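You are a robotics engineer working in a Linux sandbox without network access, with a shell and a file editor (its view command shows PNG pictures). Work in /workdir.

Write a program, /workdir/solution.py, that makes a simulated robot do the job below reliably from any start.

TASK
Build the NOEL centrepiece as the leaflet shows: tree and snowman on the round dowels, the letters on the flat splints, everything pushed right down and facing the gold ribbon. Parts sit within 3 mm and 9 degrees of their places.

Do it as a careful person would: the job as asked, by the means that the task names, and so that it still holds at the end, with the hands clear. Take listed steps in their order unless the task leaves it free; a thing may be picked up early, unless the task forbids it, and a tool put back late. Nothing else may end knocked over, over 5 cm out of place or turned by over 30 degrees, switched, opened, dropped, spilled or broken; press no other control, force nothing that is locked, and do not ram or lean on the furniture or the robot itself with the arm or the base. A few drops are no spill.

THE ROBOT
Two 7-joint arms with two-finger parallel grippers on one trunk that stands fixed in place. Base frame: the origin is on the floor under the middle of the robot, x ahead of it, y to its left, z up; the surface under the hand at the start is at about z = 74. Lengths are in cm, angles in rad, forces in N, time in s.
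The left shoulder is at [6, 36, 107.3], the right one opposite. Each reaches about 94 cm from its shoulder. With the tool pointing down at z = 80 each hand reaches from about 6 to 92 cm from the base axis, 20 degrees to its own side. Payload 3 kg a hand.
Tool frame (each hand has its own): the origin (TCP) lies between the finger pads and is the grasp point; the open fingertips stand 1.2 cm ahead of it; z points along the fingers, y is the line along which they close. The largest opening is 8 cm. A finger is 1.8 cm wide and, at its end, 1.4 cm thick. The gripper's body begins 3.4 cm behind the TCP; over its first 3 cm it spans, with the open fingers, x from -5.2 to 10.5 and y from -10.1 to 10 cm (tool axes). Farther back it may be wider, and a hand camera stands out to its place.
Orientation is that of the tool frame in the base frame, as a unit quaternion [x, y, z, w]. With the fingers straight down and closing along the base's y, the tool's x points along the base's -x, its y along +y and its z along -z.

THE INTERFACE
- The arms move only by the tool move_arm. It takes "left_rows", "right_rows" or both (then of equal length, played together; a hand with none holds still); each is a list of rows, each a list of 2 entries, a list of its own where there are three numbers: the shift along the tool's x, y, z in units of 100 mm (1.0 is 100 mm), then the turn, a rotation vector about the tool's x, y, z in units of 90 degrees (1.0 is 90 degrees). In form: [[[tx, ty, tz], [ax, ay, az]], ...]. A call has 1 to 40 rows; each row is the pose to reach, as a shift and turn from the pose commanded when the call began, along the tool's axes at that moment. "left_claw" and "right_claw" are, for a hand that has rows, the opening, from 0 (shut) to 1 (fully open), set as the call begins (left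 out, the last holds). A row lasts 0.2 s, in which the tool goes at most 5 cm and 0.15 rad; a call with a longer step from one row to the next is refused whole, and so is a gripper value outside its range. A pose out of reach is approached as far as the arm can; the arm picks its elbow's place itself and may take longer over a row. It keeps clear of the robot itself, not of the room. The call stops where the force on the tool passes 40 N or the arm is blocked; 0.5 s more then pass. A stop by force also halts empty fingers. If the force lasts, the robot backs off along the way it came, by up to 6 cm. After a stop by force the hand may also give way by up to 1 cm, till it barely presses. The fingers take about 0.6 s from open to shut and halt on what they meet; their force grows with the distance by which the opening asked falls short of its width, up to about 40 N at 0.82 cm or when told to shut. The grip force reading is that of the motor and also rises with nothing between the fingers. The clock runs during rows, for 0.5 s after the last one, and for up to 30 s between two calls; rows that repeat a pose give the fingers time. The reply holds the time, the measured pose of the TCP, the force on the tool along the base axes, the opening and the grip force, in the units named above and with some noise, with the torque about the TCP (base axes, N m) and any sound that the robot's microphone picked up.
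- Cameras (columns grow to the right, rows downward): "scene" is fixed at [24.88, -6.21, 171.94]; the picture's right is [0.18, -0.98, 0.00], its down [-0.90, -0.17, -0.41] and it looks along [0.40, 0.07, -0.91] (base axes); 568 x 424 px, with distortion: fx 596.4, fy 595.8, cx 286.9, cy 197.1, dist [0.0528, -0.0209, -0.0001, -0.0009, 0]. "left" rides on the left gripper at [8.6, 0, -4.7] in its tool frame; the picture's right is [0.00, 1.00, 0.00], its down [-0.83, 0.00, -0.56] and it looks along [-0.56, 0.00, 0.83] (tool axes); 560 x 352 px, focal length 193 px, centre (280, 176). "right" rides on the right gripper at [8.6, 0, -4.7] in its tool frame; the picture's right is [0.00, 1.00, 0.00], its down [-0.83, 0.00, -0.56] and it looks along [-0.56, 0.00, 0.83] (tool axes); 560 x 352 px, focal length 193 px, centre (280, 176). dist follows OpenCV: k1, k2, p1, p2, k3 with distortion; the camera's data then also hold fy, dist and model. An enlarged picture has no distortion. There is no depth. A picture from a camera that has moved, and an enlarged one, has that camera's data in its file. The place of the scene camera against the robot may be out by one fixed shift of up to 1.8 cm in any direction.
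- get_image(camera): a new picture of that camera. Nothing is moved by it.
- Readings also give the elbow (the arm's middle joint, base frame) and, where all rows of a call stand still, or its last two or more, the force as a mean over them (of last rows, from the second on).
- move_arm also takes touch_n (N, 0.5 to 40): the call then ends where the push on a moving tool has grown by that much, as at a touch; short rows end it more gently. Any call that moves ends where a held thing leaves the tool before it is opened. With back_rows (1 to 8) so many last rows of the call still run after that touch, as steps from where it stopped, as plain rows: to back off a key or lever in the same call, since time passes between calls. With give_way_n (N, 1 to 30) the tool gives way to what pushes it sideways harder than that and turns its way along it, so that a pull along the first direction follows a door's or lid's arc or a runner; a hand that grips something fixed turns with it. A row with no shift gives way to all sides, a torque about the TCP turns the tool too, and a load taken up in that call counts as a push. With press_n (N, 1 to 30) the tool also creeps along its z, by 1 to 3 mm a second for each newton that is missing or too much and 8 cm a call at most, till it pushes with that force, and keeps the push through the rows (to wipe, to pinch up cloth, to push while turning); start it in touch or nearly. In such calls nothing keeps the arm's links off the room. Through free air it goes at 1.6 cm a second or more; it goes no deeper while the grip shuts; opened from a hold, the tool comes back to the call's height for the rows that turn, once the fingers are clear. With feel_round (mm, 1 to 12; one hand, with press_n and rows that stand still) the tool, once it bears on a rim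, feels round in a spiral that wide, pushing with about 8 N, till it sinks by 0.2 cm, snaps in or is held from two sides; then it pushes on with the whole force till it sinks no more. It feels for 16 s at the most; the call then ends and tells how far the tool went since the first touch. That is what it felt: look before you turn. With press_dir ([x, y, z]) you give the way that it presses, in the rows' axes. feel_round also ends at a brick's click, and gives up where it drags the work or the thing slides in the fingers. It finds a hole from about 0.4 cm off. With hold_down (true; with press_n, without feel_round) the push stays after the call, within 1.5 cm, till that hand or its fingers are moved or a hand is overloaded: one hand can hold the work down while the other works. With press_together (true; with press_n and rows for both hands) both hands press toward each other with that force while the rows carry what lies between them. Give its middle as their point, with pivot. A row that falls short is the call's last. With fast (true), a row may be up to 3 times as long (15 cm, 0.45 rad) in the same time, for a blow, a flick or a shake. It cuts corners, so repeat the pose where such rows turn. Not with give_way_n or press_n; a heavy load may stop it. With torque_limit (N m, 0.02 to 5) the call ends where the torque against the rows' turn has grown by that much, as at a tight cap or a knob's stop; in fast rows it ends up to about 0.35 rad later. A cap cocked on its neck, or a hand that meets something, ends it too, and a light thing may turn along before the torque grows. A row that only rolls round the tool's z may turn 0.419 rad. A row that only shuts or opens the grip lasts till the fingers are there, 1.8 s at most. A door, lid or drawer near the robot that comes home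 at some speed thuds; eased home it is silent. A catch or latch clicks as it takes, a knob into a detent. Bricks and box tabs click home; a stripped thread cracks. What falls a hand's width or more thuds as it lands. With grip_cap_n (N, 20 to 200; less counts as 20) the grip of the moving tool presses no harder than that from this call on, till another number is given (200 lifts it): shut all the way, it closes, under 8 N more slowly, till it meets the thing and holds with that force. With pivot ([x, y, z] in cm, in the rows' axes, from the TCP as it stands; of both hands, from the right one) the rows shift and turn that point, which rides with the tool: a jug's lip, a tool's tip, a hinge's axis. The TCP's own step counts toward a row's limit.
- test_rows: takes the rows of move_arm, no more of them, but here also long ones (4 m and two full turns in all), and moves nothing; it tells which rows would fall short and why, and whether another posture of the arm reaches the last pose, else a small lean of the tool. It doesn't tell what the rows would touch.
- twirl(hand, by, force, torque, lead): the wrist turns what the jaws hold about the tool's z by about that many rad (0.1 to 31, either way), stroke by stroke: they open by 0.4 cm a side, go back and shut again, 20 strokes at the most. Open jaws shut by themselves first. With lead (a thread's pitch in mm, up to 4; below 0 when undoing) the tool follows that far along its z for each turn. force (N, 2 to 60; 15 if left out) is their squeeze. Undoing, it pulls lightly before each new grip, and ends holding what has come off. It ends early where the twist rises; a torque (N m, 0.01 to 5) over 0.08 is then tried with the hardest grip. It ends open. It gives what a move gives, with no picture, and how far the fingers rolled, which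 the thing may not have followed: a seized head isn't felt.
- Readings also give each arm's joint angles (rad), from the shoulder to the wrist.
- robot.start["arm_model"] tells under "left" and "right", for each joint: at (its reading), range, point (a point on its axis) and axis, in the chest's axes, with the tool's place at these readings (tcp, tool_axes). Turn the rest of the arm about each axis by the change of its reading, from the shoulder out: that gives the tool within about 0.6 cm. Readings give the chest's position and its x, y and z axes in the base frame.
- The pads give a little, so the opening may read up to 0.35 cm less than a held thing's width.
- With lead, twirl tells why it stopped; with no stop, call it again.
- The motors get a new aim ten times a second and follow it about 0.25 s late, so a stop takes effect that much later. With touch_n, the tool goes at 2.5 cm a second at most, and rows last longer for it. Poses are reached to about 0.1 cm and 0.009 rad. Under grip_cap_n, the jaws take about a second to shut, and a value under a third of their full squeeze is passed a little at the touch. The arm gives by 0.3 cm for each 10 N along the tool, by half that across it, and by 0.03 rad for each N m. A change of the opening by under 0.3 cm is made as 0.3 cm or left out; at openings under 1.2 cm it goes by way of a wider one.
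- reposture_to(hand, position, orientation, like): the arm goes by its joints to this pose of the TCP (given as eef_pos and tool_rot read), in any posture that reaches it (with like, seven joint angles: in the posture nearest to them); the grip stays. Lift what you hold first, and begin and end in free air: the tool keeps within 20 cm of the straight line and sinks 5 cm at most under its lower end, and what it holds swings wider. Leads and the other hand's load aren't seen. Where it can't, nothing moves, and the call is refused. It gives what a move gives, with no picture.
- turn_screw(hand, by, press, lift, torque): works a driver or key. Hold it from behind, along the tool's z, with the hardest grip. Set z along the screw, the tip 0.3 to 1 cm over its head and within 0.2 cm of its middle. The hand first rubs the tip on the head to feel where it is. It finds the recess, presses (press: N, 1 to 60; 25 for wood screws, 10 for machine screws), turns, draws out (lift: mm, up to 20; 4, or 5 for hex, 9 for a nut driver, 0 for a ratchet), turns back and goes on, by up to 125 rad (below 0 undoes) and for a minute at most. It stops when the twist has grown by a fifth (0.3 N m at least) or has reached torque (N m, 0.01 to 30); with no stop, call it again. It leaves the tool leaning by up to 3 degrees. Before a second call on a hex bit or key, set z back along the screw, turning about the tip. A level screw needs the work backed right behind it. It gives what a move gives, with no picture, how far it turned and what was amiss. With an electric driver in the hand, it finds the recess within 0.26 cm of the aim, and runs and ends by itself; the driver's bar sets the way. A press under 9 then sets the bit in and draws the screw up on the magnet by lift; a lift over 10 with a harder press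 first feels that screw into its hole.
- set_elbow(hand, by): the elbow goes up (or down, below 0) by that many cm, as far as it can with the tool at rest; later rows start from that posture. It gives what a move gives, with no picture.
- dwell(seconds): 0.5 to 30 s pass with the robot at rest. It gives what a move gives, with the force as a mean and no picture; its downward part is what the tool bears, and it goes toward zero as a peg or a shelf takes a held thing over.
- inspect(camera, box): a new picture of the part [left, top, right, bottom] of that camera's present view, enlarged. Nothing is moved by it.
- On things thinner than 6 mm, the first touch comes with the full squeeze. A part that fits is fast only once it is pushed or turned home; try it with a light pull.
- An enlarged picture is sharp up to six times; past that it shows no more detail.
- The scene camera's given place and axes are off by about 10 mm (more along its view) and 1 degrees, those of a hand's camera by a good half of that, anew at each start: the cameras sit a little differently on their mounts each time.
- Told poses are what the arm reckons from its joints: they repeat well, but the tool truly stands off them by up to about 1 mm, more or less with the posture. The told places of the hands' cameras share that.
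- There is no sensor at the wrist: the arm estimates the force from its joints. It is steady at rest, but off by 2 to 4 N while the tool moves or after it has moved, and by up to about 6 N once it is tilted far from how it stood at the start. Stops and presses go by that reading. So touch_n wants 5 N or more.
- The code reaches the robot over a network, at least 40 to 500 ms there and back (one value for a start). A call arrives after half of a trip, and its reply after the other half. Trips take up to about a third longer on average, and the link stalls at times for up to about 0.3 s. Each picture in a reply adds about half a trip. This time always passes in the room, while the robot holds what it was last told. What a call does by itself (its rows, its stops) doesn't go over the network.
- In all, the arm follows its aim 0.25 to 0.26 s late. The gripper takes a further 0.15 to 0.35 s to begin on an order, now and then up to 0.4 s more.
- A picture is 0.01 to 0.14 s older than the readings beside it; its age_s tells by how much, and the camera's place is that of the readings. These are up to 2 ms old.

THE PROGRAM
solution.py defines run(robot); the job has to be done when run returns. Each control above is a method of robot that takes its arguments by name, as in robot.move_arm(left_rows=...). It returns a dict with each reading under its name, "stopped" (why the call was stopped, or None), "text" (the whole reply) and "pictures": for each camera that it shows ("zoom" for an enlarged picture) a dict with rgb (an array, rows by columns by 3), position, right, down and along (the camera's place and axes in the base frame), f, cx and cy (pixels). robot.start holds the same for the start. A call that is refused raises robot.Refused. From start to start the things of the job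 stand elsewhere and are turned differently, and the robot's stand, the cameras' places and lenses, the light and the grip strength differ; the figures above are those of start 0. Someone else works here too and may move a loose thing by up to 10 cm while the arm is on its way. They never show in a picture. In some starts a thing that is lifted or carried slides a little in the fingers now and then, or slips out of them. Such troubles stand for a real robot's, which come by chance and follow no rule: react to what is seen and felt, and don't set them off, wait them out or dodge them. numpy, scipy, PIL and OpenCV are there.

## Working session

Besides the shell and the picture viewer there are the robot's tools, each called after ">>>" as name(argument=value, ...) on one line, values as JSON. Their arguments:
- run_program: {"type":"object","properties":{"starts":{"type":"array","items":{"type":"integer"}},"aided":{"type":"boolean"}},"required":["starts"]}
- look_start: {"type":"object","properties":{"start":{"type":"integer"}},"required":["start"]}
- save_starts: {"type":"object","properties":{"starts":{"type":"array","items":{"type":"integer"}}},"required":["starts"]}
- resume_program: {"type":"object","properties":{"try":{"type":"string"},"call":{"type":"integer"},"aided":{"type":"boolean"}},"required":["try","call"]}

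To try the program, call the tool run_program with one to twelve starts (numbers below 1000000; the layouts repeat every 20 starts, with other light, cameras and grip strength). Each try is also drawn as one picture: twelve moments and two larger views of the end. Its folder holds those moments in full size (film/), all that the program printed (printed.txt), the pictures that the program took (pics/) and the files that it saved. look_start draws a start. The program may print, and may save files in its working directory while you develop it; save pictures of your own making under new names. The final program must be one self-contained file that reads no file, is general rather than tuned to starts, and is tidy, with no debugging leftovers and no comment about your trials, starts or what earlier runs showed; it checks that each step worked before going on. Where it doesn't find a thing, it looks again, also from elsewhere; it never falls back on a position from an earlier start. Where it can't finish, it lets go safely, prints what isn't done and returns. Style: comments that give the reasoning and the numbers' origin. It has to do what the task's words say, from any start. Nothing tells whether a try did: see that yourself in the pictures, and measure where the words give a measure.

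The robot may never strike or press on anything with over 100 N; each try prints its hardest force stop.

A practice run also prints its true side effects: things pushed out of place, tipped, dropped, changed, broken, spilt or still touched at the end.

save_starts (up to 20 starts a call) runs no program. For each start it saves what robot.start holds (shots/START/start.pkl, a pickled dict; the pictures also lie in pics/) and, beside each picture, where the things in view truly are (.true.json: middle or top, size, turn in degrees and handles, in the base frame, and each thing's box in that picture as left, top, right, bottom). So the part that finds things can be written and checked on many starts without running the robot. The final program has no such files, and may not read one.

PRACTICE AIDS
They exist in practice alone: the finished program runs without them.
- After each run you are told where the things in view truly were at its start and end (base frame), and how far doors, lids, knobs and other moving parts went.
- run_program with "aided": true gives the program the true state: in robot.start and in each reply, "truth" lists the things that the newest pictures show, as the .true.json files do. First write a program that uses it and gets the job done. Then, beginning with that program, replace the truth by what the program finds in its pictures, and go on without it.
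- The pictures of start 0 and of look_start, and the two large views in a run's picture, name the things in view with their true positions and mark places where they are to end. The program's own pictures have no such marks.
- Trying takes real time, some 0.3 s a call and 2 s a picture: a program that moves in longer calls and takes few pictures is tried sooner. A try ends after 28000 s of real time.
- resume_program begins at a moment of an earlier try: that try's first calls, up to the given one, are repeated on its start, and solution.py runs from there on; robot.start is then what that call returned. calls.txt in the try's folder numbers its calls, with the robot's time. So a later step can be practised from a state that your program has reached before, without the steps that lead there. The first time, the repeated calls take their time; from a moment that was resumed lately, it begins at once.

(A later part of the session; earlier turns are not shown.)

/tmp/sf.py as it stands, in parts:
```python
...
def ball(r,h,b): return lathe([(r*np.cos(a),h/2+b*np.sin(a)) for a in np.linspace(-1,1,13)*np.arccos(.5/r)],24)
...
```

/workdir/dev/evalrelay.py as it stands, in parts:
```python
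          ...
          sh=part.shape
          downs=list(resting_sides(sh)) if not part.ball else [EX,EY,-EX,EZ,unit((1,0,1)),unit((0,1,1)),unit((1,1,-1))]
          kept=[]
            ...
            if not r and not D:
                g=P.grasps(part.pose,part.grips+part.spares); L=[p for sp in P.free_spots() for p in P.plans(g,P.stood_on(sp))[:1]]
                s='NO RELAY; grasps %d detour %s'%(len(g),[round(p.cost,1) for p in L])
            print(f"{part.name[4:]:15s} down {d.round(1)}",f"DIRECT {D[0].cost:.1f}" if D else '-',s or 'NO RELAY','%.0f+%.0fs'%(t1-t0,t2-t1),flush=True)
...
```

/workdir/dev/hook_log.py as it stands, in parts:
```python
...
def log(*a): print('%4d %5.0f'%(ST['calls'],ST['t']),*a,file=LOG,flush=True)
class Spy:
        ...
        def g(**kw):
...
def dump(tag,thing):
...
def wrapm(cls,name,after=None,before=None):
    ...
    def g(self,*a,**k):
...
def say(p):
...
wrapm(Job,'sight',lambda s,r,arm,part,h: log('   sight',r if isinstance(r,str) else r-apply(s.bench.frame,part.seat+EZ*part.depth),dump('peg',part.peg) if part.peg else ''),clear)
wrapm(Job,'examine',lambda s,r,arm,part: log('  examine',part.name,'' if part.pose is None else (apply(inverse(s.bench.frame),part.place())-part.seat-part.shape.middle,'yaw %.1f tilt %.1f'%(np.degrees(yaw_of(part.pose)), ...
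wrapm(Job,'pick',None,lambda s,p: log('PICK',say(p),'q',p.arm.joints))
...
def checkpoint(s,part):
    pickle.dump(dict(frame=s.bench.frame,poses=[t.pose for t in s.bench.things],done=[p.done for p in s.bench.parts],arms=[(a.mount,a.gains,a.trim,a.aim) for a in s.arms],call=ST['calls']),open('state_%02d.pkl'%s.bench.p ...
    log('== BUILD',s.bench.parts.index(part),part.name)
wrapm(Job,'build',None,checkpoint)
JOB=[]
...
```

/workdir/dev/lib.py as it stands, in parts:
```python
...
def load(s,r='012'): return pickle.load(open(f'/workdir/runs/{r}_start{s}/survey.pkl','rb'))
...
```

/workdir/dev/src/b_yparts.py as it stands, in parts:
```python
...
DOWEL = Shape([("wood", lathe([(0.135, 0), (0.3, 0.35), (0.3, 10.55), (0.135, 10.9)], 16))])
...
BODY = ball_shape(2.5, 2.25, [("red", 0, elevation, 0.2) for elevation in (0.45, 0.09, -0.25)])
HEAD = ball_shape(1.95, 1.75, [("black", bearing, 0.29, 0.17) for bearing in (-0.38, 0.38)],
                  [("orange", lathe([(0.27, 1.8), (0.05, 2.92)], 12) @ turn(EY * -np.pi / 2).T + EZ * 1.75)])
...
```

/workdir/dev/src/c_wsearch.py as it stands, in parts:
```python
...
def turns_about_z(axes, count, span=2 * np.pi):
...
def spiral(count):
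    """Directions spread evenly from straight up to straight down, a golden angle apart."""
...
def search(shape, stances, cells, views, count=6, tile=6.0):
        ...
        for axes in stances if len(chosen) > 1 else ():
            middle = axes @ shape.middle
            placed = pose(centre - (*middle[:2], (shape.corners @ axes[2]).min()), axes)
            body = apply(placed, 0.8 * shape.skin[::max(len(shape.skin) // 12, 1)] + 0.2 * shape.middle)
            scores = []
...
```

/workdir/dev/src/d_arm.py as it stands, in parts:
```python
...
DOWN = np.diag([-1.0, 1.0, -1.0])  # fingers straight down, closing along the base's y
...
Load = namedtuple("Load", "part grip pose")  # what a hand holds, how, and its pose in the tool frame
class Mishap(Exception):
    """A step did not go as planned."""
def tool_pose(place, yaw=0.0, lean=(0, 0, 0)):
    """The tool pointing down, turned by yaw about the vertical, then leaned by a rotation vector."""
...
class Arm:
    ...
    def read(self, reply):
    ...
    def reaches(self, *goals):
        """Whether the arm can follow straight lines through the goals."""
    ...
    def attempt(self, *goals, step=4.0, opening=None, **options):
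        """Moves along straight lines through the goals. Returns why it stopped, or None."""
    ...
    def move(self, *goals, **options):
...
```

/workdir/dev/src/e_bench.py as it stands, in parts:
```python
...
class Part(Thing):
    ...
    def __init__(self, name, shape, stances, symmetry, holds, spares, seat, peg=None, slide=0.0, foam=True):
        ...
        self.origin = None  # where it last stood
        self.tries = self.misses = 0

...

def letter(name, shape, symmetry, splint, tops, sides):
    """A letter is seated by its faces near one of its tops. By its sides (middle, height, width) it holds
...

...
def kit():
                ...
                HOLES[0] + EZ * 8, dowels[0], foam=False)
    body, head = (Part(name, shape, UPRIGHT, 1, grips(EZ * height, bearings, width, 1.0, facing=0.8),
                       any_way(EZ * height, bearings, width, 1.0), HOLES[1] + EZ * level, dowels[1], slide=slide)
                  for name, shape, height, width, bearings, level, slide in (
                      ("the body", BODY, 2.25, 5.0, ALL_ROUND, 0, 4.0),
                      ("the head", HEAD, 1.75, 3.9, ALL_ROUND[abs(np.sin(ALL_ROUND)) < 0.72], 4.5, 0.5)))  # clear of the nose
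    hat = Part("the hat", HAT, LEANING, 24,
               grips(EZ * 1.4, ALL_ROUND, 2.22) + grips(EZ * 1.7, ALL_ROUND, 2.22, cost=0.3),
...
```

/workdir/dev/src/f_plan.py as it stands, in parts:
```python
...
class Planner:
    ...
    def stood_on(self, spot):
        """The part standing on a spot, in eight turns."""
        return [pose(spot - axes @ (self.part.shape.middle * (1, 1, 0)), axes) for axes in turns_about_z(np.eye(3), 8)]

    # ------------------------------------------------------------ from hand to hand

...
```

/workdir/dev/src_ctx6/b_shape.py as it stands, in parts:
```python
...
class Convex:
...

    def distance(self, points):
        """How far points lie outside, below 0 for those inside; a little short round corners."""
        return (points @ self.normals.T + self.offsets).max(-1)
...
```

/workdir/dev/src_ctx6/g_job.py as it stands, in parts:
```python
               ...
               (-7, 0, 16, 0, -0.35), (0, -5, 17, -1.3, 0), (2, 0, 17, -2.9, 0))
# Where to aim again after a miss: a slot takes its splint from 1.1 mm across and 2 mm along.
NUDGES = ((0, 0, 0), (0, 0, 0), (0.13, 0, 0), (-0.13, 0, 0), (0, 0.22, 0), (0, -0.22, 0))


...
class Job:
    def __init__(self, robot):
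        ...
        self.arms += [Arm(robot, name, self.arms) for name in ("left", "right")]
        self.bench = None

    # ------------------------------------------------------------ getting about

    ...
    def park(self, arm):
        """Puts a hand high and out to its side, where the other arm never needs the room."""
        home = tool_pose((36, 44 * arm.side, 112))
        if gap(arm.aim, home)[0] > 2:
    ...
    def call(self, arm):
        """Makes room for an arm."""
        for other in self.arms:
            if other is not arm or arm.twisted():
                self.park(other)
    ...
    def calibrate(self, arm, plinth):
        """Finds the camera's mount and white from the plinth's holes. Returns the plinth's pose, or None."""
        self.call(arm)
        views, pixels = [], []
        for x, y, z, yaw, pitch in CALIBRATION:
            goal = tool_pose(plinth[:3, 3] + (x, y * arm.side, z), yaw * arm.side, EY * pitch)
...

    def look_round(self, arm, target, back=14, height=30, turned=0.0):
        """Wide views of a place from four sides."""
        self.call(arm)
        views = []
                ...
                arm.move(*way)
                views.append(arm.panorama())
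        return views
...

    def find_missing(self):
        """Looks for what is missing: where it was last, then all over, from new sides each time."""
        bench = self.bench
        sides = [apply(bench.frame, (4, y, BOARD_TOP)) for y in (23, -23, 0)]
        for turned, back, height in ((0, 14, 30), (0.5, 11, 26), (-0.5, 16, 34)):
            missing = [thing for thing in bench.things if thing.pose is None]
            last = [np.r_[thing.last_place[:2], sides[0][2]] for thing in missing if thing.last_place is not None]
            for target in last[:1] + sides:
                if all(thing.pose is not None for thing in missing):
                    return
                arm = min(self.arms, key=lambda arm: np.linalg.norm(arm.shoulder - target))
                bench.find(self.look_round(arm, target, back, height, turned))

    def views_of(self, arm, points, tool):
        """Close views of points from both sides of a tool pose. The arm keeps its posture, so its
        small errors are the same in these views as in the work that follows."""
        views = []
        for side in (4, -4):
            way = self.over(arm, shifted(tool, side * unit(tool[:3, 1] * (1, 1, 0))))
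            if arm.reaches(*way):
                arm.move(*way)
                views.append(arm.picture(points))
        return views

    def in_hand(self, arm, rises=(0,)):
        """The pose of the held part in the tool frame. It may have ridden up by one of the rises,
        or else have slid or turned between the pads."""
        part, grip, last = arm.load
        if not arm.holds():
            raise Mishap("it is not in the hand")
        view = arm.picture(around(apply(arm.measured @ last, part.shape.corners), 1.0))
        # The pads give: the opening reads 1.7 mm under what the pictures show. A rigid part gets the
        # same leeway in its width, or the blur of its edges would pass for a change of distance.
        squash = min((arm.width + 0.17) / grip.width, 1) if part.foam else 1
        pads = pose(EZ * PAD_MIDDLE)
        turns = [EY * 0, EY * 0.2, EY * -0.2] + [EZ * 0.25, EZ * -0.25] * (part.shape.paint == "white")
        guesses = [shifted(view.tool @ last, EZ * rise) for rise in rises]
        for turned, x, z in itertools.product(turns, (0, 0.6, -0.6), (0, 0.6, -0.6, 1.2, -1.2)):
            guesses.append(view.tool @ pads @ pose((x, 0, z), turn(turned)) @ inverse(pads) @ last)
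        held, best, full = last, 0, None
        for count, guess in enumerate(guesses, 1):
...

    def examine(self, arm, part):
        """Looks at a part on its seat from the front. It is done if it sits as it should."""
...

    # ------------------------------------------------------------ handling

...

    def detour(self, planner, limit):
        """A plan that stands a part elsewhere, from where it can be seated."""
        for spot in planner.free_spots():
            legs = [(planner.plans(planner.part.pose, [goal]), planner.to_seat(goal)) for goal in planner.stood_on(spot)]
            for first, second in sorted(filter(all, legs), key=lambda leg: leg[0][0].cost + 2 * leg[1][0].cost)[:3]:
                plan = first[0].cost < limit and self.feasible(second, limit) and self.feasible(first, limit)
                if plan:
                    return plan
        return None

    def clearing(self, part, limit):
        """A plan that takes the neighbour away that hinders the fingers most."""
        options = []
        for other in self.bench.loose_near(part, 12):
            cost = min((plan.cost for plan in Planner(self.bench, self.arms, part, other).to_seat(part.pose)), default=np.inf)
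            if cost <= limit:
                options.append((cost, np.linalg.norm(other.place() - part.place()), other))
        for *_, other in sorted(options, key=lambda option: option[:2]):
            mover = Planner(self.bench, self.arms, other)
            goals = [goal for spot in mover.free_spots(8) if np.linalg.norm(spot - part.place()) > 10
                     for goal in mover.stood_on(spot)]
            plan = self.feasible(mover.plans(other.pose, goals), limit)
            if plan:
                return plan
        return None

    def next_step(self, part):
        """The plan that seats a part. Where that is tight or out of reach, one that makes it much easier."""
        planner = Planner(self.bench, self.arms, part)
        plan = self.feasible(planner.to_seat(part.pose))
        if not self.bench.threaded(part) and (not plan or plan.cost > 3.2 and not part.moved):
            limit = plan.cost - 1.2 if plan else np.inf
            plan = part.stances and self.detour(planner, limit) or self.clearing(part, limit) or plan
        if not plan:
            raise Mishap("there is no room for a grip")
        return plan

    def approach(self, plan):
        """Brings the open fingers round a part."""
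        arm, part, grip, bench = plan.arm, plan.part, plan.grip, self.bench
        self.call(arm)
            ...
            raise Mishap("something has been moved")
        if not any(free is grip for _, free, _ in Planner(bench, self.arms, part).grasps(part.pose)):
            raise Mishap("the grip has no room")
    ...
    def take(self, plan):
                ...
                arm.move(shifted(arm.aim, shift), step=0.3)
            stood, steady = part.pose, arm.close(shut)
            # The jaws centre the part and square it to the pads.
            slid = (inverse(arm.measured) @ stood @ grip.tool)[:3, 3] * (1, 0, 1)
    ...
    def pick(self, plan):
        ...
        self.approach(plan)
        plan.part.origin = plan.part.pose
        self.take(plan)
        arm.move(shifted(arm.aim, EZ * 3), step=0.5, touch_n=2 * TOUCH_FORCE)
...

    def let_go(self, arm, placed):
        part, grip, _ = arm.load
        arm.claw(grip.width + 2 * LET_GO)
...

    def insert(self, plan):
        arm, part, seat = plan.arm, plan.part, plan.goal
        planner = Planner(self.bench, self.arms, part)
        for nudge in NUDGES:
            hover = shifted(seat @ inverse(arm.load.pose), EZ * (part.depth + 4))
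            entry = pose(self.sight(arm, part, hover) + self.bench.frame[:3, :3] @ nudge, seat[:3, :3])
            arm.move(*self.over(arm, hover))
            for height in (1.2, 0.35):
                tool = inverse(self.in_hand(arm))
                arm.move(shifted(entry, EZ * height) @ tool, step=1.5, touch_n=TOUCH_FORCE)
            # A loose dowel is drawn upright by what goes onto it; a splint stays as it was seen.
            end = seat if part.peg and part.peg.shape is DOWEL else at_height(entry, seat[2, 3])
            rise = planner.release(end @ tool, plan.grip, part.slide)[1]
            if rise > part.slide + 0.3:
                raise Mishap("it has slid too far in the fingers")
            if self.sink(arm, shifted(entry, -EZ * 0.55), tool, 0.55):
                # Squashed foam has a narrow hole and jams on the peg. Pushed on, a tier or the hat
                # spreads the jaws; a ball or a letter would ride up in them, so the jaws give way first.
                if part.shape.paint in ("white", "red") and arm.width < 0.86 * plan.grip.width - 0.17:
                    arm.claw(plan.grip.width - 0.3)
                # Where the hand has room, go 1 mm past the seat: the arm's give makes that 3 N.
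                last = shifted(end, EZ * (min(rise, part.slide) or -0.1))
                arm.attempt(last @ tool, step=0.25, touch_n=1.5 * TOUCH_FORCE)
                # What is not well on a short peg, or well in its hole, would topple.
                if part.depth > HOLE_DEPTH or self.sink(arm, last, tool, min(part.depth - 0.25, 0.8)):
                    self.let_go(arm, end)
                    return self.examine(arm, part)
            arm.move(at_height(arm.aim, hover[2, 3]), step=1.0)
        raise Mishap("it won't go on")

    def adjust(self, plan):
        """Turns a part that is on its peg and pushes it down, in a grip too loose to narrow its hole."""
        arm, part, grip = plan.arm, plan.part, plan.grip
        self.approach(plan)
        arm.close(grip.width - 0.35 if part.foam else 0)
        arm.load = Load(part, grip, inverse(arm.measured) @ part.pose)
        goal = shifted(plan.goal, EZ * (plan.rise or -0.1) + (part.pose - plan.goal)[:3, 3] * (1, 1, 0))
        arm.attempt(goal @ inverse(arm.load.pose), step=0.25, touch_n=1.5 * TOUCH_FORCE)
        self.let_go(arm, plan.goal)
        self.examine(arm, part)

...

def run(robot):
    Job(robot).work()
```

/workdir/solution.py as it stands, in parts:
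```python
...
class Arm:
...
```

```bash
cd /workdir/dev; python3 - <<'E'
from sub import sub
sub('src/e_bench.py','''    body, head = (Part(name, shape, UPRIGHT, 1, grips(EZ * height, bearings, width, 1.0, facing=0.8),
                       any_way(EZ * height, bearings, width, 1.0), HOLES[1] + EZ * level, dowels[1], slide=slide)
                  for name, shape, height, width, bearings, level, slide in (
                      ("the body", BODY, 2.25, 5.0, ALL_ROUND, 0, 4.0),
                      ("the head", HEAD, 1.75, 3.9, ALL_ROUND[abs(np.sin(ALL_ROUND)) < 0.72], 4.5, 0.5)))  # clear of the nose
''','''    body, head = ball("the body", BODY, 0, dowels[1], 4.0), ball("the head", HEAD, 4.5, dowels[1], 0.5)
''')
sub('src/e_bench.py','''def letter(name, shape, symmetry, splint, tops, sides):''','''def ball(name, shape, level, dowel, slide):
    """A ball is held across its middle, with the pads clear of a nose. Fallen, any line through it will do."""
    middle, width = shape.pieces[0].middle, 2 * shape.corners[:, 1].max()
    holds = grips(middle, ALL_ROUND, width, 1.0, facing=0.8)
    spares = [grip._replace(tool=pose(middle, turn(swing(EY, line))) @ grip.tool)
              for grip in any_way(np.zeros(3), (0,), width, 1.0) for line in spiral(80)]
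    holds, spares = ([grip for grip in group if shape is BODY or abs(grip.tool[0, 1]) < 0.72] for group in (holds, spares))
    return Part(name, shape, UPRIGHT, 1, holds, spares, HOLES[1] + EZ * level, dowel, slide=slide)


def letter(name, shape, symmetry, splint, tops, sides):''')
sub('src/b_shape.py','''    def distance(self, points):
        return np.min(''','''    def set_on(self, spot, axes):
        """The pose with these axes that has its middle over a spot and its lowest corner level with it."""
        return pose(spot - (*(axes @ self.middle)[:2], (self.corners @ axes[2]).min()), axes)

    def distance(self, points):
        return np.min(''')
sub('src/c_wsearch.py','''            middle = axes @ shape.middle
            placed = pose(centre - (*middle[:2], (shape.corners @ axes[2]).min()), axes)
''','''            placed = shape.set_on(centre, axes)
''')
sub('src/f_plan.py','''        """The part standing on a spot, in eight turns."""
        return [pose(spot - axes @ (self.part.shape.middle * (1, 1, 0)), axes) for axes in turns_about_z(np.eye(3), 8)]
''','''        """The part standing on a spot, in eight turns. A fallen ball may also be rolled just part of the
        way up, by as much as the hand can rock near the ground."""
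        part, stances = self.part, UPRIGHT
        if part.ball and part.pose is not None and part.fallen():
            rolled = turn(0.85 * unit(swing(part.pose[:3, 2], EZ))) @ part.pose[:3, :3]
            stances = stances + [rolled @ turn(EZ * spin) for spin in (0, 0.5, -0.5)]
        return [part.shape.set_on(spot, axes) for stance in stances for axes in turns_about_z(stance, 8)]
''')
sub('evalrelay.py',"L=[p for sp in P.free_spots() for p in P.plans(g,P.stood_on(sp))[:1]]","L=[(f[0],s2[0]) for sp in P.free_spots(1) for goal in P.stood_on(sp) for f in [P.plans(g,[goal])] if f for s2 in [P.to_seat(goal)] if s2]")
sub('evalrelay.py',"[round(p.cost,1) for p in L])","sorted((round(float(p.cost),1),round(float(q.cost),1)) for p,q in L)[:3])+' %.0fs'%(time.process_time()-t2)")
sub('evalrelay.py',"unit((1,1,-1))]","unit((1,1,-1)),unit((-1,1,0)),unit((-1,.5,.4)),unit((-1,.5,-.3))]")
E
python3 -c "
from lib import *
for s in (BODY,HEAD): print(s.pieces[0].middle,2*s.corners[:,1].max())"
(timeout 570 python3 evalrelay.py 3 7  > /tmp/r1.txt 2>&1 &); timeout 570 python3 evalrelay.py 1 8; sleep 10; cat /tmp/r1.txt
```

```text
[-0.   -0.    2.25] 5.0
[-0.   -0.    1.75] 3.9
head            down [1. 0. 0.] - RELAY r c 0.5 w 3.9 at [-0.  -0.   1.8] lean 12 -> l c 1.6 w 3.9 at [-0.  -0.   1.8] meet 3.8 leans 77,77 seat 48 0+3s
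head            down [0. 1. 0.] - RELAY r c 1.7 w 3.9 at [ 0.2 -0.3  1.6] lean 32 -> l c 1.2 w 3.9 at [-0.  -0.   1.8] meet 2.8 leans 65,75 seat 36 0+12s
head            down [-1. -0. -0.] DIRECT 3.0 RELAY r c 0.4 w 3.9 at [-0.  -0.   1.8] lean 0 -> l c 2.7 w 3.9 at [-0.  -0.   1.8] meet 4.4 leans 77,72 seat 58 0+2s
head            down [0. 0. 1.] - RELAY r c 0.4 w 3.9 at [-0.  -0.   1.8] lean 4 -> l c 0.8 w 3.9 at [-0.  -0.   1.8] meet 2.6 leans 77,75 seat 24 0+2s
head            down [0.7 0.  0.7] - RELAY r c 0.4 w 3.9 at [-0.  -0.   1.8] lean 1 -> l c 1.4 w 3.9 at [-0.  -0.   1.8] meet 3.1 leans 77,72 seat 36 0+2s
head            down [0.  0.7 0.7] - RELAY r c 0.4 w 3.9 at [-0.  -0.   1.8] lean 4 -> l c 1.2 w 3.9 at [-0.  -0.   1.8] meet 3.3 leans 77,80 seat 36 0+2s
head            down [ 0.6  0.6 -0.6] DIRECT 1.6 NO RELAY 0+5s
head            down [-0.7  0.7  0. ] DIRECT 3.4 RELAY r c 0.4 w 3.9 at [-0.   0.   1.8] lean 15 -> l c 2.7 w 3.9 at [-0.  -0.   1.8] meet 4.8 leans 77,68 seat 58 0+2s
head            down [-0.8  0.4  0.3] DIRECT 4.7 RELAY r c 0.4 w 3.9 at [-0.  -0.   1.8] lean 11 -> l c 0.9 w 3.9 at [-0.  -0.   1.8] meet 2.6 leans 77,66 seat 36 0+4s
head            down [-0.9  0.4 -0.3] - RELAY r c 0.5 w 3.9 at [-0.   0.   1.8] lean 15 -> l c 2.7 w 3.9 at [-0.  -0.   1.8] meet 4.8 leans 77,68 seat 58 0+3s
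body            down [1. 0. 0.] - RELAY r c 3.8 w 5.0 at [-0.4 -0.   2.1] lean 19 -> l c 3.9 w 5.0 at [-0.  -0.   2.2] meet 5.9 leans 65,77 seat 36 0+17s
body            down [0. 1. 0.] DIRECT 3.9 RELAY r c 2.6 w 5.0 at [-0.1 -0.4  2.1] lean 25 -> l c 2.7 w 5.0 at [-0.  -0.   2.2] meet 4.3 leans 65,77 seat 36 0+14s
body            down [-1. -0. -0.] - RELAY r c 0.7 w 5.0 at [-0.  -0.   2.2] lean 15 -> l c 3.0 w 5.0 at [-0.  -0.   2.2] meet 5.1 leans 77,77 seat 58 0+2s
body            down [0. 0. 1.] - RELAY r c 0.7 w 5.0 at [-0.  -0.   2.2] lean 15 -> l c 1.1 w 5.0 at [-0.  -0.   2.2] meet 3.1 leans 77,84 seat 12 0+3s
body            down [0.7 0.  0.7] - RELAY r c 0.7 w 5.0 at [-0.  -0.   2.2] lean 15 -> l c 1.0 w 5.0 at [-0.  -0.   2.2] meet 2.8 leans 77,75 seat 0 0+3s
body            down [0.  0.7 0.7] - RELAY r c 0.7 w 5.0 at [-0.  -0.   2.2] lean 18 -> l c 2.2 w 5.0 at [-0.  -0.   2.2] meet 4.4 leans 77,84 seat 24 0+2s
body            down [ 0.6  0.6 -0.6] DIRECT 2.5 NO RELAY 0+4s
```

```bash
cd /workdir/dev; python3 - <<'E'
from sub import sub
import re
s=open('src/f_plan.py').read()
a=s.index('        """The part standing on a spot, in eight turns. A fallen'); b=s.index('    # ------------------------------------------------------------ from hand')
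s=s[:a]+'''        """The part standing on a spot, in eight turns."""
        return [self.part.shape.set_on(spot, axes) for axes in turns_about_z(np.eye(3), 8)]

'''+s[b:]
open('src/f_plan.py','w').write(s)

f='src/g_job.py'
sub(f,'''# Where to aim again after a miss: a slot takes its splint from 1.1 mm across and 2 mm along.
NUDGES = ((0, 0, 0), (0, 0, 0), (0.13, 0, 0), (-0.13, 0, 0), (0, 0.22, 0), (0, -0.22, 0))
''','''# Where to aim again after a miss. The jaws centre a part, so it is out mostly along the pads, where
# the camera has to judge distance. A slot takes its splint from 1.1 mm off.
NUDGES = (0, 0.13, -0.13, 0, 0.22, -0.22)
STAND_OFF = 18  # a hand that has drawn back so far is clear of the other one, however that is turned
MOST_STEPS = 14  # for one part
''')
sub(f,'''        self.bench = None

''','''        self.bench, self.active = None, self.arms[0]

''')
sub(f,'tool_pose((36, 44 * arm.side, 112))','tool_pose((38, 54 * arm.side, 122))')
sub(f,'''        """Makes room for an arm."""
''','''        """Makes room for an arm."""
        self.active = arm
''')
sub(f,'''    def look_round(self, arm, target, back=14, height=30, turned=0.0):
        """Wide views of a place from four sides."""
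''','''    def nearest_arm(self, point):
        return min(self.arms, key=lambda arm: np.linalg.norm(arm.shoulder - point))

    def look_round(self, arm, target, back=14, height=30, turned=0.0, points=None):
        """Views of a place from four sides: wide ones, or enlarged to some points."""
''')
sub(f,'views.append(arm.panorama())','views.append(arm.panorama() if points is None else arm.picture(points))')
s=open(f).read()
a=s.index('    def find_missing(self):'); b=s.index('    def in_hand(self')
s=s[:a]+'''    def find_missing(self):
        """Looks for what is missing: where it was last, then all over, from new sides each time.
        Returns whether all is found."""
        bench = self.bench
        sides = [apply(bench.frame, (4, y, BOARD_TOP)) for y in (23, -23, 0)]
        for (turned, back, height), side in itertools.product(((0, 14, 28), (0.5, 10, 22), (-0.5, 16, 34)), (None, *sides)):
            missing = [thing for thing in bench.things if thing.pose is None]
            last = [np.r_[thing.last_place[:2], sides[0][2]] for thing in missing if thing.last_place is not None]
            for target in last[:1] if side is None else [side] * bool(missing):
                bench.find(self.look_round(self.nearest_arm(target), target, back, height, turned))
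        return all(thing.pose is not None for thing in bench.things)

    def circle(self, arm, part):
        """Close views of a part from four sides, low enough to show a ball's beads."""
        return self.look_round(arm, part.place(), 11, 13, points=around(apply(part.pose, part.shape.corners), 1.0))

    def study(self, part):
        """Looks at a loose part closely, and searches anew if it isn't as it seemed from afar."""
        bench, place = self.bench, part.place()
        arm = self.nearest_arm(place)
        placed, score = bench.refined(part, part.pose, self.circle(arm, part))
        if score > 1.4 * bench.SURE:
            part.pose = bench.settled(part, placed)
            return
        views = self.look_round(arm, place, 9, 18)
        part.lose()
        bench.find(views)
        if part.pose is None:
            part.mirages.append(place)
            raise Mishap("it is not where it seemed to be")

    def views_of(self, arm, points, tool):
        """Close views of points from both sides of a tool pose, and from more nearly above. The arm
        keeps its posture, so its small errors are the same in these views as in the work that follows."""
        views = []
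        for x, y in ((0, 4), (-6, 0), (0, -4)):
            way = self.over(arm, shifted(tool, (tool[:3, :2] @ (x, y)) * (1, 1, 0)))
            if arm.reaches(*way):
                arm.move(*way)
                views.append(arm.picture(points))
        return views

'''+s[b:]
a=s.index('    def examine(self'); b=s.index('    # ------------------------------------------------------------ handling')
s=s[:a]+'''    def examine(self, part):
        """Looks at a part on its seat from the front. It is done if it sits as it should."""
        bench, guess = self.bench, part.pose
        for arm, yaw in itertools.product(sorted(self.arms, key=lambda arm: arm is not self.active), (0, 0.6, -0.6)):
            self.call(arm)
            views = self.views_of(arm, around(apply(guess, part.shape.corners), 1.0), viewpoint(part.place(), yaw, 11, 13))
            if len(views) > 1:
                break
        fits = [bench.fit(part, shifted(guess, EZ * z), views, spread=(0.25, 0.25, 0.3, 0.05, 0.05, 0.15), slack=0.02)
                for z in np.arange(0, part.slide + 1.1, 0.5)]
        placed, score, _ = max(fits, key=lambda entry: entry[1])
        part.done = False
        if score < 0.35:
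            part.lose()
            raise Mishap("it is not on its seat")
        part.pose = placed
        part.pose = bench.refined(part, placed, views + (self.circle(arm, part) if part.ball else []))[0]
        faults = bench.faults(part, part.pose)
        part.done = not faults
        if faults:
            print(f"{part.name}: it is " + " and ".join(faults))

'''+s[b:]
a=s.index('    def detour(self'); b=s.index('    def approach(self')
s=s[:a]+'''    def detour(self, planner, limit):
        """A plan that stands a part elsewhere, from where it can be seated."""
        part = planner.part
        grasps = planner.grasps(part.pose, part.grips + (part.spares if part.fallen() else []))
        for spot in planner.free_spots():
            firsts = filter(None, (planner.plans(grasps, [goal]) for goal in planner.stood_on(spot)))
            legs = [(first, planner.to_seat(first[0].goal)) for first in firsts]
            for first, second in sorted(filter(all, legs), key=lambda leg: leg[0][0].cost + 2 * leg[1][0].cost)[:3]:
                plan = first[0].cost < limit and self.feasible(second, limit) and self.feasible(first, limit)
                if plan:
                    return plan
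        return None

    def clearing(self, part, limit):
        """A plan that takes the neighbour away that hinders the fingers most."""
        options = []
        for other in self.bench.loose_near(part, 12):
            planner = Planner(self.bench, self.arms, part, other)
            cost = next((plan.cost for plan in itertools.chain(planner.to_seat(part.pose), planner.relays())), np.inf)
            if cost <= limit:
                options.append((cost, np.linalg.norm(other.place() - part.place()), other))
        for *_, other in sorted(options, key=lambda option: option[:2]):
            mover = Planner(self.bench, self.arms, other)
            goals = [goal for spot in mover.free_spots(8) if np.linalg.norm(spot - part.place()) > 10
                     for goal in mover.stood_on(spot)]
            plan = self.feasible(mover.plans(mover.grasps(other.pose, other.grips), goals), limit)
            if plan:
                return plan
        return None

    def next_step(self, part):
        """The plan that seats a part. Where that is tight or out of reach, one that makes it much easier."""
        planner = Planner(self.bench, self.arms, part)
        plan = self.feasible(planner.to_seat(part.pose))
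        if not self.bench.threaded(part) and (not plan or plan.cost > 3.2 and not part.moved):
            limit = plan.cost - 1.2 if plan else np.inf
            plan = (self.feasible(planner.relays(), limit) or part.stances and self.detour(planner, limit)
                    or self.clearing(part, limit) or plan)
        if not plan:
            raise Mishap("there is no room for a grip")
        return plan

'''+s[b:]
open(f,'w').write(s)
sub(f,'''        self.call(arm)
        arm.move(*self.over(arm, shifted(part.pose @ grip.tool, EZ * HOVER)), opening=plan.opening)
''','''        part.pose = plan.start
        self.call(arm)
        arm.move(*self.over(arm, shifted(part.pose @ grip.tool, EZ * HOVER)), opening=plan.opening)
''')
sub(f,'if not any(free is grip for _, free, _ in Planner(bench, self.arms, part).grasps(part.pose)):','if not Planner(bench, [arm], part).grasps(part.pose, [grip]):')
sub(f,'''            stood, steady = part.pose, arm.close(shut)
''','''            if part.fallen() and not part.stances:  # a lying stick is lower than a picture is exact
                arm.attempt(arm.aim @ pose(EZ * 0.8), step=0.04, touch_n=TOUCH_FORCE)
            stood, steady = part.pose, arm.close(shut)
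''')
sub(f,'''        plan.part.origin = plan.part.pose
''','''        if not plan.part.fallen():
            plan.part.origin = plan.part.pose
''')
sub(f,'''    def let_go(self, arm, placed):
''','''    def hand_over(self, giver):
        """Passes the held part to the other hand, in a grip that can seat it. Returns that hand's plan."""
        part, grip, held = giver.load
        planner, back = Planner(self.bench, self.arms, part), pose(EZ * -STAND_OFF)
        for _, tool, plan in planner.meetings(giver, grip, held)[:40:2]:
            taker, grasp = plan.arm, tool @ held @ plan.grip.tool
            if giver.reaches(*self.over(giver, tool)) and taker.reaches(grasp @ back, grasp):
                break
        else:
            raise Mishap("the hands can't meet")
        giver.move(*self.over(giver, tool))
        held = self.in_hand(giver)
        if not any(free.grip is plan.grip for free in planner.takers(giver, grip, held)):
            return self.hand_over(giver) if gap(held, giver.load.pose)[0] else None
        grasp = giver.measured @ held @ plan.grip.tool
        try:
            taker.move(grasp @ back, grasp @ pose(EZ * -4), opening=plan.opening)
            taker.move(grasp, step=0.5, touch_n=TOUCH_FORCE)
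            # The full squeeze would pull foam out of the other hand.
            taker.close(plan.grip.shut or (plan.grip.width - 0.5 if part.foam else 0))
            if not taker.holds():
                raise Mishap("the other hand missed it")
        except Mishap:
            taker.claw(plan.opening)
            self.withdraw(taker)
            raise
        giver.claw(grip.width + 2 * LET_GO)
        giver.load, taker.load = None, Load(part, plan.grip, inverse(plan.grip.tool))
        self.withdraw(giver)
        self.call(taker)
        if part.foam and not plan.grip.shut:
            taker.close(0)
        self.in_hand(taker)
        return plan

    def withdraw(self, arm):
        """Takes an empty hand back along its fingers, and out of the way."""
        arm.attempt(arm.aim @ pose(EZ * -3), step=0.8)
        arm.attempt(arm.aim @ pose(EZ * (3 - STAND_OFF)))
        self.park(arm)

    def let_go(self, arm, placed):
''')
s=open(f).read()
a=s.index('    def insert(self'); b=s.index('def run(robot)')
s=s[:a]+'''    def insert(self, plan):
        arm, part, grip, seat = plan.arm, plan.part, plan.grip, plan.goal
        planner = Planner(self.bench, [arm], part)
        for _ in NUDGES:
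            hover = shifted(seat @ inverse(arm.load.pose), EZ * (part.depth + 4))
            nudge = NUDGES[part.misses % len(NUDGES)] * unit(hover[:3, 0] * (1, 1, 0))
            entry = pose(self.sight(arm, part, hover) + nudge, seat[:3, :3])
            arm.move(*self.over(arm, hover))
            for height in (1.2, 0.35):
                tool = inverse(self.in_hand(arm))
                arm.move(shifted(entry, EZ * height) @ tool, step=1.5, touch_n=TOUCH_FORCE)
            # A loose dowel is drawn upright by what goes onto it; a splint stays as it was seen.
            end = seat if part.peg and part.peg.shape is DOWEL else at_height(entry, seat[2, 3])
            rise = planner.release(arm, end @ tool, grip, part.slide)[1]
            if rise > part.slide + 0.3:
                raise Mishap("it has slid too far in the fingers")
            part.misses += 1
            if self.sink(arm, shifted(entry, -EZ * 0.55), tool, 0.55):
                # Squashed foam has a narrow hole, and would jam on the peg and ride up in a light grip.
                if grip.shut and arm.width < grip.width - 0.45:
                    arm.claw(grip.width - 0.3)
                # Where the hand has room, go 1 mm past the seat: the arm's give makes that 3 N.
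                last = shifted(end, EZ * (min(rise, part.slide) or -0.1))
                arm.attempt(last @ tool, step=0.25, touch_n=1.5 * TOUCH_FORCE)
                # What is not well on a short peg, or well in its hole, would topple.
                if part.depth > HOLE_DEPTH or self.sink(arm, last, tool, min(part.depth - 0.25, 0.8)):
                    return self.let_go(arm, end)
            arm.move(at_height(arm.aim, hover[2, 3]), step=1.0)
        raise Mishap("it won't go on")

    def adjust(self, plan):
        """Turns a part that is on its peg and pushes it down, in a grip too loose to narrow its hole."""
        arm, part, grip = plan.arm, plan.part, plan.grip
        self.approach(plan)
        arm.close(grip.width - 0.35 if part.foam else 0)
        arm.load = Load(part, grip, inverse(arm.measured) @ part.pose)
        goal = shifted(plan.goal, EZ * (plan.rise or -0.1) + (part.pose - plan.goal)[:3, 3] * (1, 1, 0)) @ inverse(arm.load.pose)
        # Turned on what lies under it, it would take that along.
        lifted = shifted(arm.aim, EZ * 0.15)
        arm.attempt(lifted, at_height(goal, lifted[2, 3]), goal, step=0.25, touch_n=1.5 * TOUCH_FORCE)
        self.let_go(arm, plan.goal)

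    def set_down(self, plan):
        arm, goal = plan.arm, shifted(plan.goal, EZ * plan.rise)
        for _ in ("across", "down"):
            arm.move(*self.over(arm, goal @ inverse(arm.load.pose)))
        tool = goal @ inverse(self.in_hand(arm))
        arm.move(at_height(tool, arm.aim[2, 3]), shifted(tool, EZ * 0.8), step=1.5, touch_n=TOUCH_FORCE)
        arm.attempt(tool, step=0.15, touch_n=TOUCH_FORCE)
        self.let_go(arm, plan.goal)
        plan.part.moved = True

    def put_away(self, arm):
        """Puts the held part back where it stood, or stands it on a free spot, or else lays it there."""
        part, grip, held = arm.load
        planner = Planner(self.bench, [arm], part)
        spots = planner.free_spots()
        goals = [(0, part.origin, 0)] if part.origin is not None else []
        goals += [(0.5, goal, 0) for spot in spots for goal in planner.stood_on(spot) if part.stances]
        goals += [(9, part.shape.set_on(spot, axes), 1.5) for spot in spots for axes in turns_about_z(DOWN @ held[:3, :3], 8)]
        releases = [(cost, goal, *planner.release(arm, goal @ inverse(held), grip, fall)) for cost, goal, fall in goals]
        self.call(arm)
        for plan in by_cost(Plan(cost + more, arm, part, grip, 0, None, goal, rise) for cost, goal, more, rise in releases):
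            tool = shifted(plan.goal, EZ * plan.rise) @ inverse(held)
            if arm.reaches(*self.over(arm, tool), tool):
                return self.set_down(plan)

    def recover(self):
        """After a mishap: lifts the hands clear and frees them."""
        for arm in self.arms:
            try:
                if arm.load:
                    arm.load.part.last_place = arm.measured[:3, 3]
                    if not arm.holds():
                        arm.claw(arm.load.grip.width + 2 * LET_GO)
                        arm.load = None
                arm.move(*self.over(arm, arm.aim))
                if arm.load:
                    self.put_away(arm)
            except Mishap:
                pass
            if arm.load:
                arm.load.part.last_place = arm.measured[:3, 3]
                arm.claw(arm.load.grip.width + 2 * LET_GO)
                arm.load = None

    # ------------------------------------------------------------ the whole

    def step(self, part):
        """Does the next thing for a part, as it stands now. The next step checks that."""
        bench = self.bench
        if not bench.threaded(part) and (part.ball or part.steps > 1):
            self.study(part)
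        if bench.threaded(part):
            self.examine(part)
        if part.done:
            return
        plan = self.next_step(part)
        if bench.threaded(part):
            return self.adjust(plan)
        self.pick(plan)
        if plan.goal is plan.start:
            plan = self.hand_over(plan.arm)
        if gap(plan.goal, bench.seat(plan.part))[0] < 0.01:
            self.insert(plan)
        else:
            self.set_down(plan)

    def build(self):
        """Works on the first part that isn't done, until all are. Returns whether they are."""
        while part := next((part for part in self.bench.parts if not part.done), None):
            part.steps += 1
            try:
                if part.steps > MOST_STEPS or not self.find_missing():
                    return False
                self.step(part)
            except Mishap as mishap:
                print(f"{part.name}: {mishap}")
                self.recover()
        return True

    def work(self):
        try:
            self.prepare()
            if self.build():
                # Later work may have disturbed what was done before: go over all that shows once more.
                for part in self.bench.parts:
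                    part.done = not part.peg
                self.build()
            for arm in self.arms:
                self.park(arm)
        except Mishap as mishap:
            print(f"Stopped: {mishap}")
        undone = [part.name for part in self.bench.parts if not part.done] if self.bench else ["all"]
        print("Not done: " + ", ".join(undone) if undone else "The centrepiece is built.")


'''+s[b:]
open(f,'w').write(s)
sub('src/e_bench.py','self.tries = self.misses = 0','self.steps = self.misses = 0')
E
echo
```

```text
(no output)
```

```bash
cd /workdir/dev; python3 - <<'E'
from sub import sub
f='src/g_job.py'
s=open(f).read()
a=s.index('    def hand_over(self'); b=s.index('        try:\n            taker.move(grasp @ back')
s=s[:a]+'''    def present(self, giver):
        """Holds a part out for the other hand. Returns that hand's plan and where it has to grasp."""
        part, grip, _ = giver.load
        planner, seen = Planner(self.bench, self.arms, part), self.in_hand(giver)
        for _ in range(3):  # it may slide on the way
            held = seen
            for _, tool, plan in planner.meetings(giver, grip, held)[:40:2]:
                grasp = tool @ held @ plan.grip.tool
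                if giver.reaches(*self.over(giver, tool)) and plan.arm.reaches(grasp @ pose(EZ * -STAND_OFF), grasp):
                    giver.move(*self.over(giver, tool))
                    seen = self.in_hand(giver)
                    if gap(seen, held)[0] < 0.25:
                        return plan, giver.measured @ seen @ plan.grip.tool
                    break
        raise Mishap("the hands can't meet")

    def hand_over(self, giver):
        """Passes the held part to the other hand, in a grip that can seat it. Returns that hand's plan."""
        plan, grasp = self.present(giver)
        taker, part = plan.arm, plan.part
'''+s[b:]
open(f,'w').write(s)
sub(f,'taker.move(grasp @ back, grasp @ pose(EZ * -4), opening=plan.opening)','taker.move(grasp @ pose(EZ * -STAND_OFF), grasp @ pose(EZ * -4), opening=plan.opening)')
sub(f,'''        giver.claw(grip.width + 2 * LET_GO)
        giver.load,''','''        giver.claw(giver.load.grip.width + 2 * LET_GO)
        giver.load,''')
sub(f,'NUDGES[part.misses % len','NUDGES[part.aims % len'); sub(f,'part.misses += 1','part.aims += 1')
sub('src/e_bench.py','self.steps = self.misses = 0','self.steps = self.aims = 0')

h='hook_log.py'
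sub(h,"wrapm(Job,'examine',lambda s,r,arm,part:","wrapm(Job,'examine',lambda s,r,part:")
sub(h,"wrapm(Job,'build',None,checkpoint)","""wrapm(Job,'step',None,checkpoint)
wrapm(Job,'study',lambda s,r,part: log('  study',part.name,'' if part.pose is None else (part.place().round(1),'up',part.pose[:3,2],'yaw %.0f'%np.degrees(yaw_of(part.pose))),dump('study',part)),clear)
def pres(s,r,g):
    if not isinstance(r,str): log('PRESENT',say(r[0]._replace(start=r[0].goal)),'giver z',g.measured[:3,2],'taker z',r[1][:3,2],'q',g.joints)
wrapm(Job,'present',pres); wrapm(Job,'hand_over'); wrapm(Job,'withdraw',None,lambda s,a: log('   withdraw',a.name,[(b.width,b.squeeze,b.force) for b in s.arms]))""")
sub(h,"""    pickle.dump(dict(frame=s.bench.frame,poses""","""    if part.steps>1: return
    pickle.dump(dict(frame=s.bench.frame,poses""")
E
cat > hook_drop.py <<'E'
# ---- dev hook: lets go of parts on their way, once each, to practise the recovery
DROPPED=set(); RNG=np.random.default_rng(int(os.getcwd().split('start')[-1]))
DROP=[int(k) for k in open('/workdir/dev/drop.txt').read().split()]
_insert=Job.insert
def insert(self,plan):
    k=self.bench.parts.index(plan.part); arm=plan.arm
    if k in DROP and k not in DROPPED:
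        DROPPED.add(k)
        way=self.over(arm,shifted(plan.goal@inverse(arm.load.pose),EZ*(plan.part.depth+4)))
        path=arm.between(arm.aim,way,2.0); n=max(int(len(path)*RNG.uniform(.2,.8)),1)
        arm.move(*path[:n])
        arm.play(path[n:n+3] or path[-1:],**{arm.name+'_claw':1.0}); arm.wait(); arm.wait()
        log('DROPPED at',arm.measured[:3,3])
        raise Mishap('test drop')
    return _insert(self,plan)
Job.insert=insert
E
./build.sh hook_log.py && python3 -m pyflakes /workdir/solution.py | head; cp -r src src_ctx7a
```

```text
python3.13: No module named pyflakes
```

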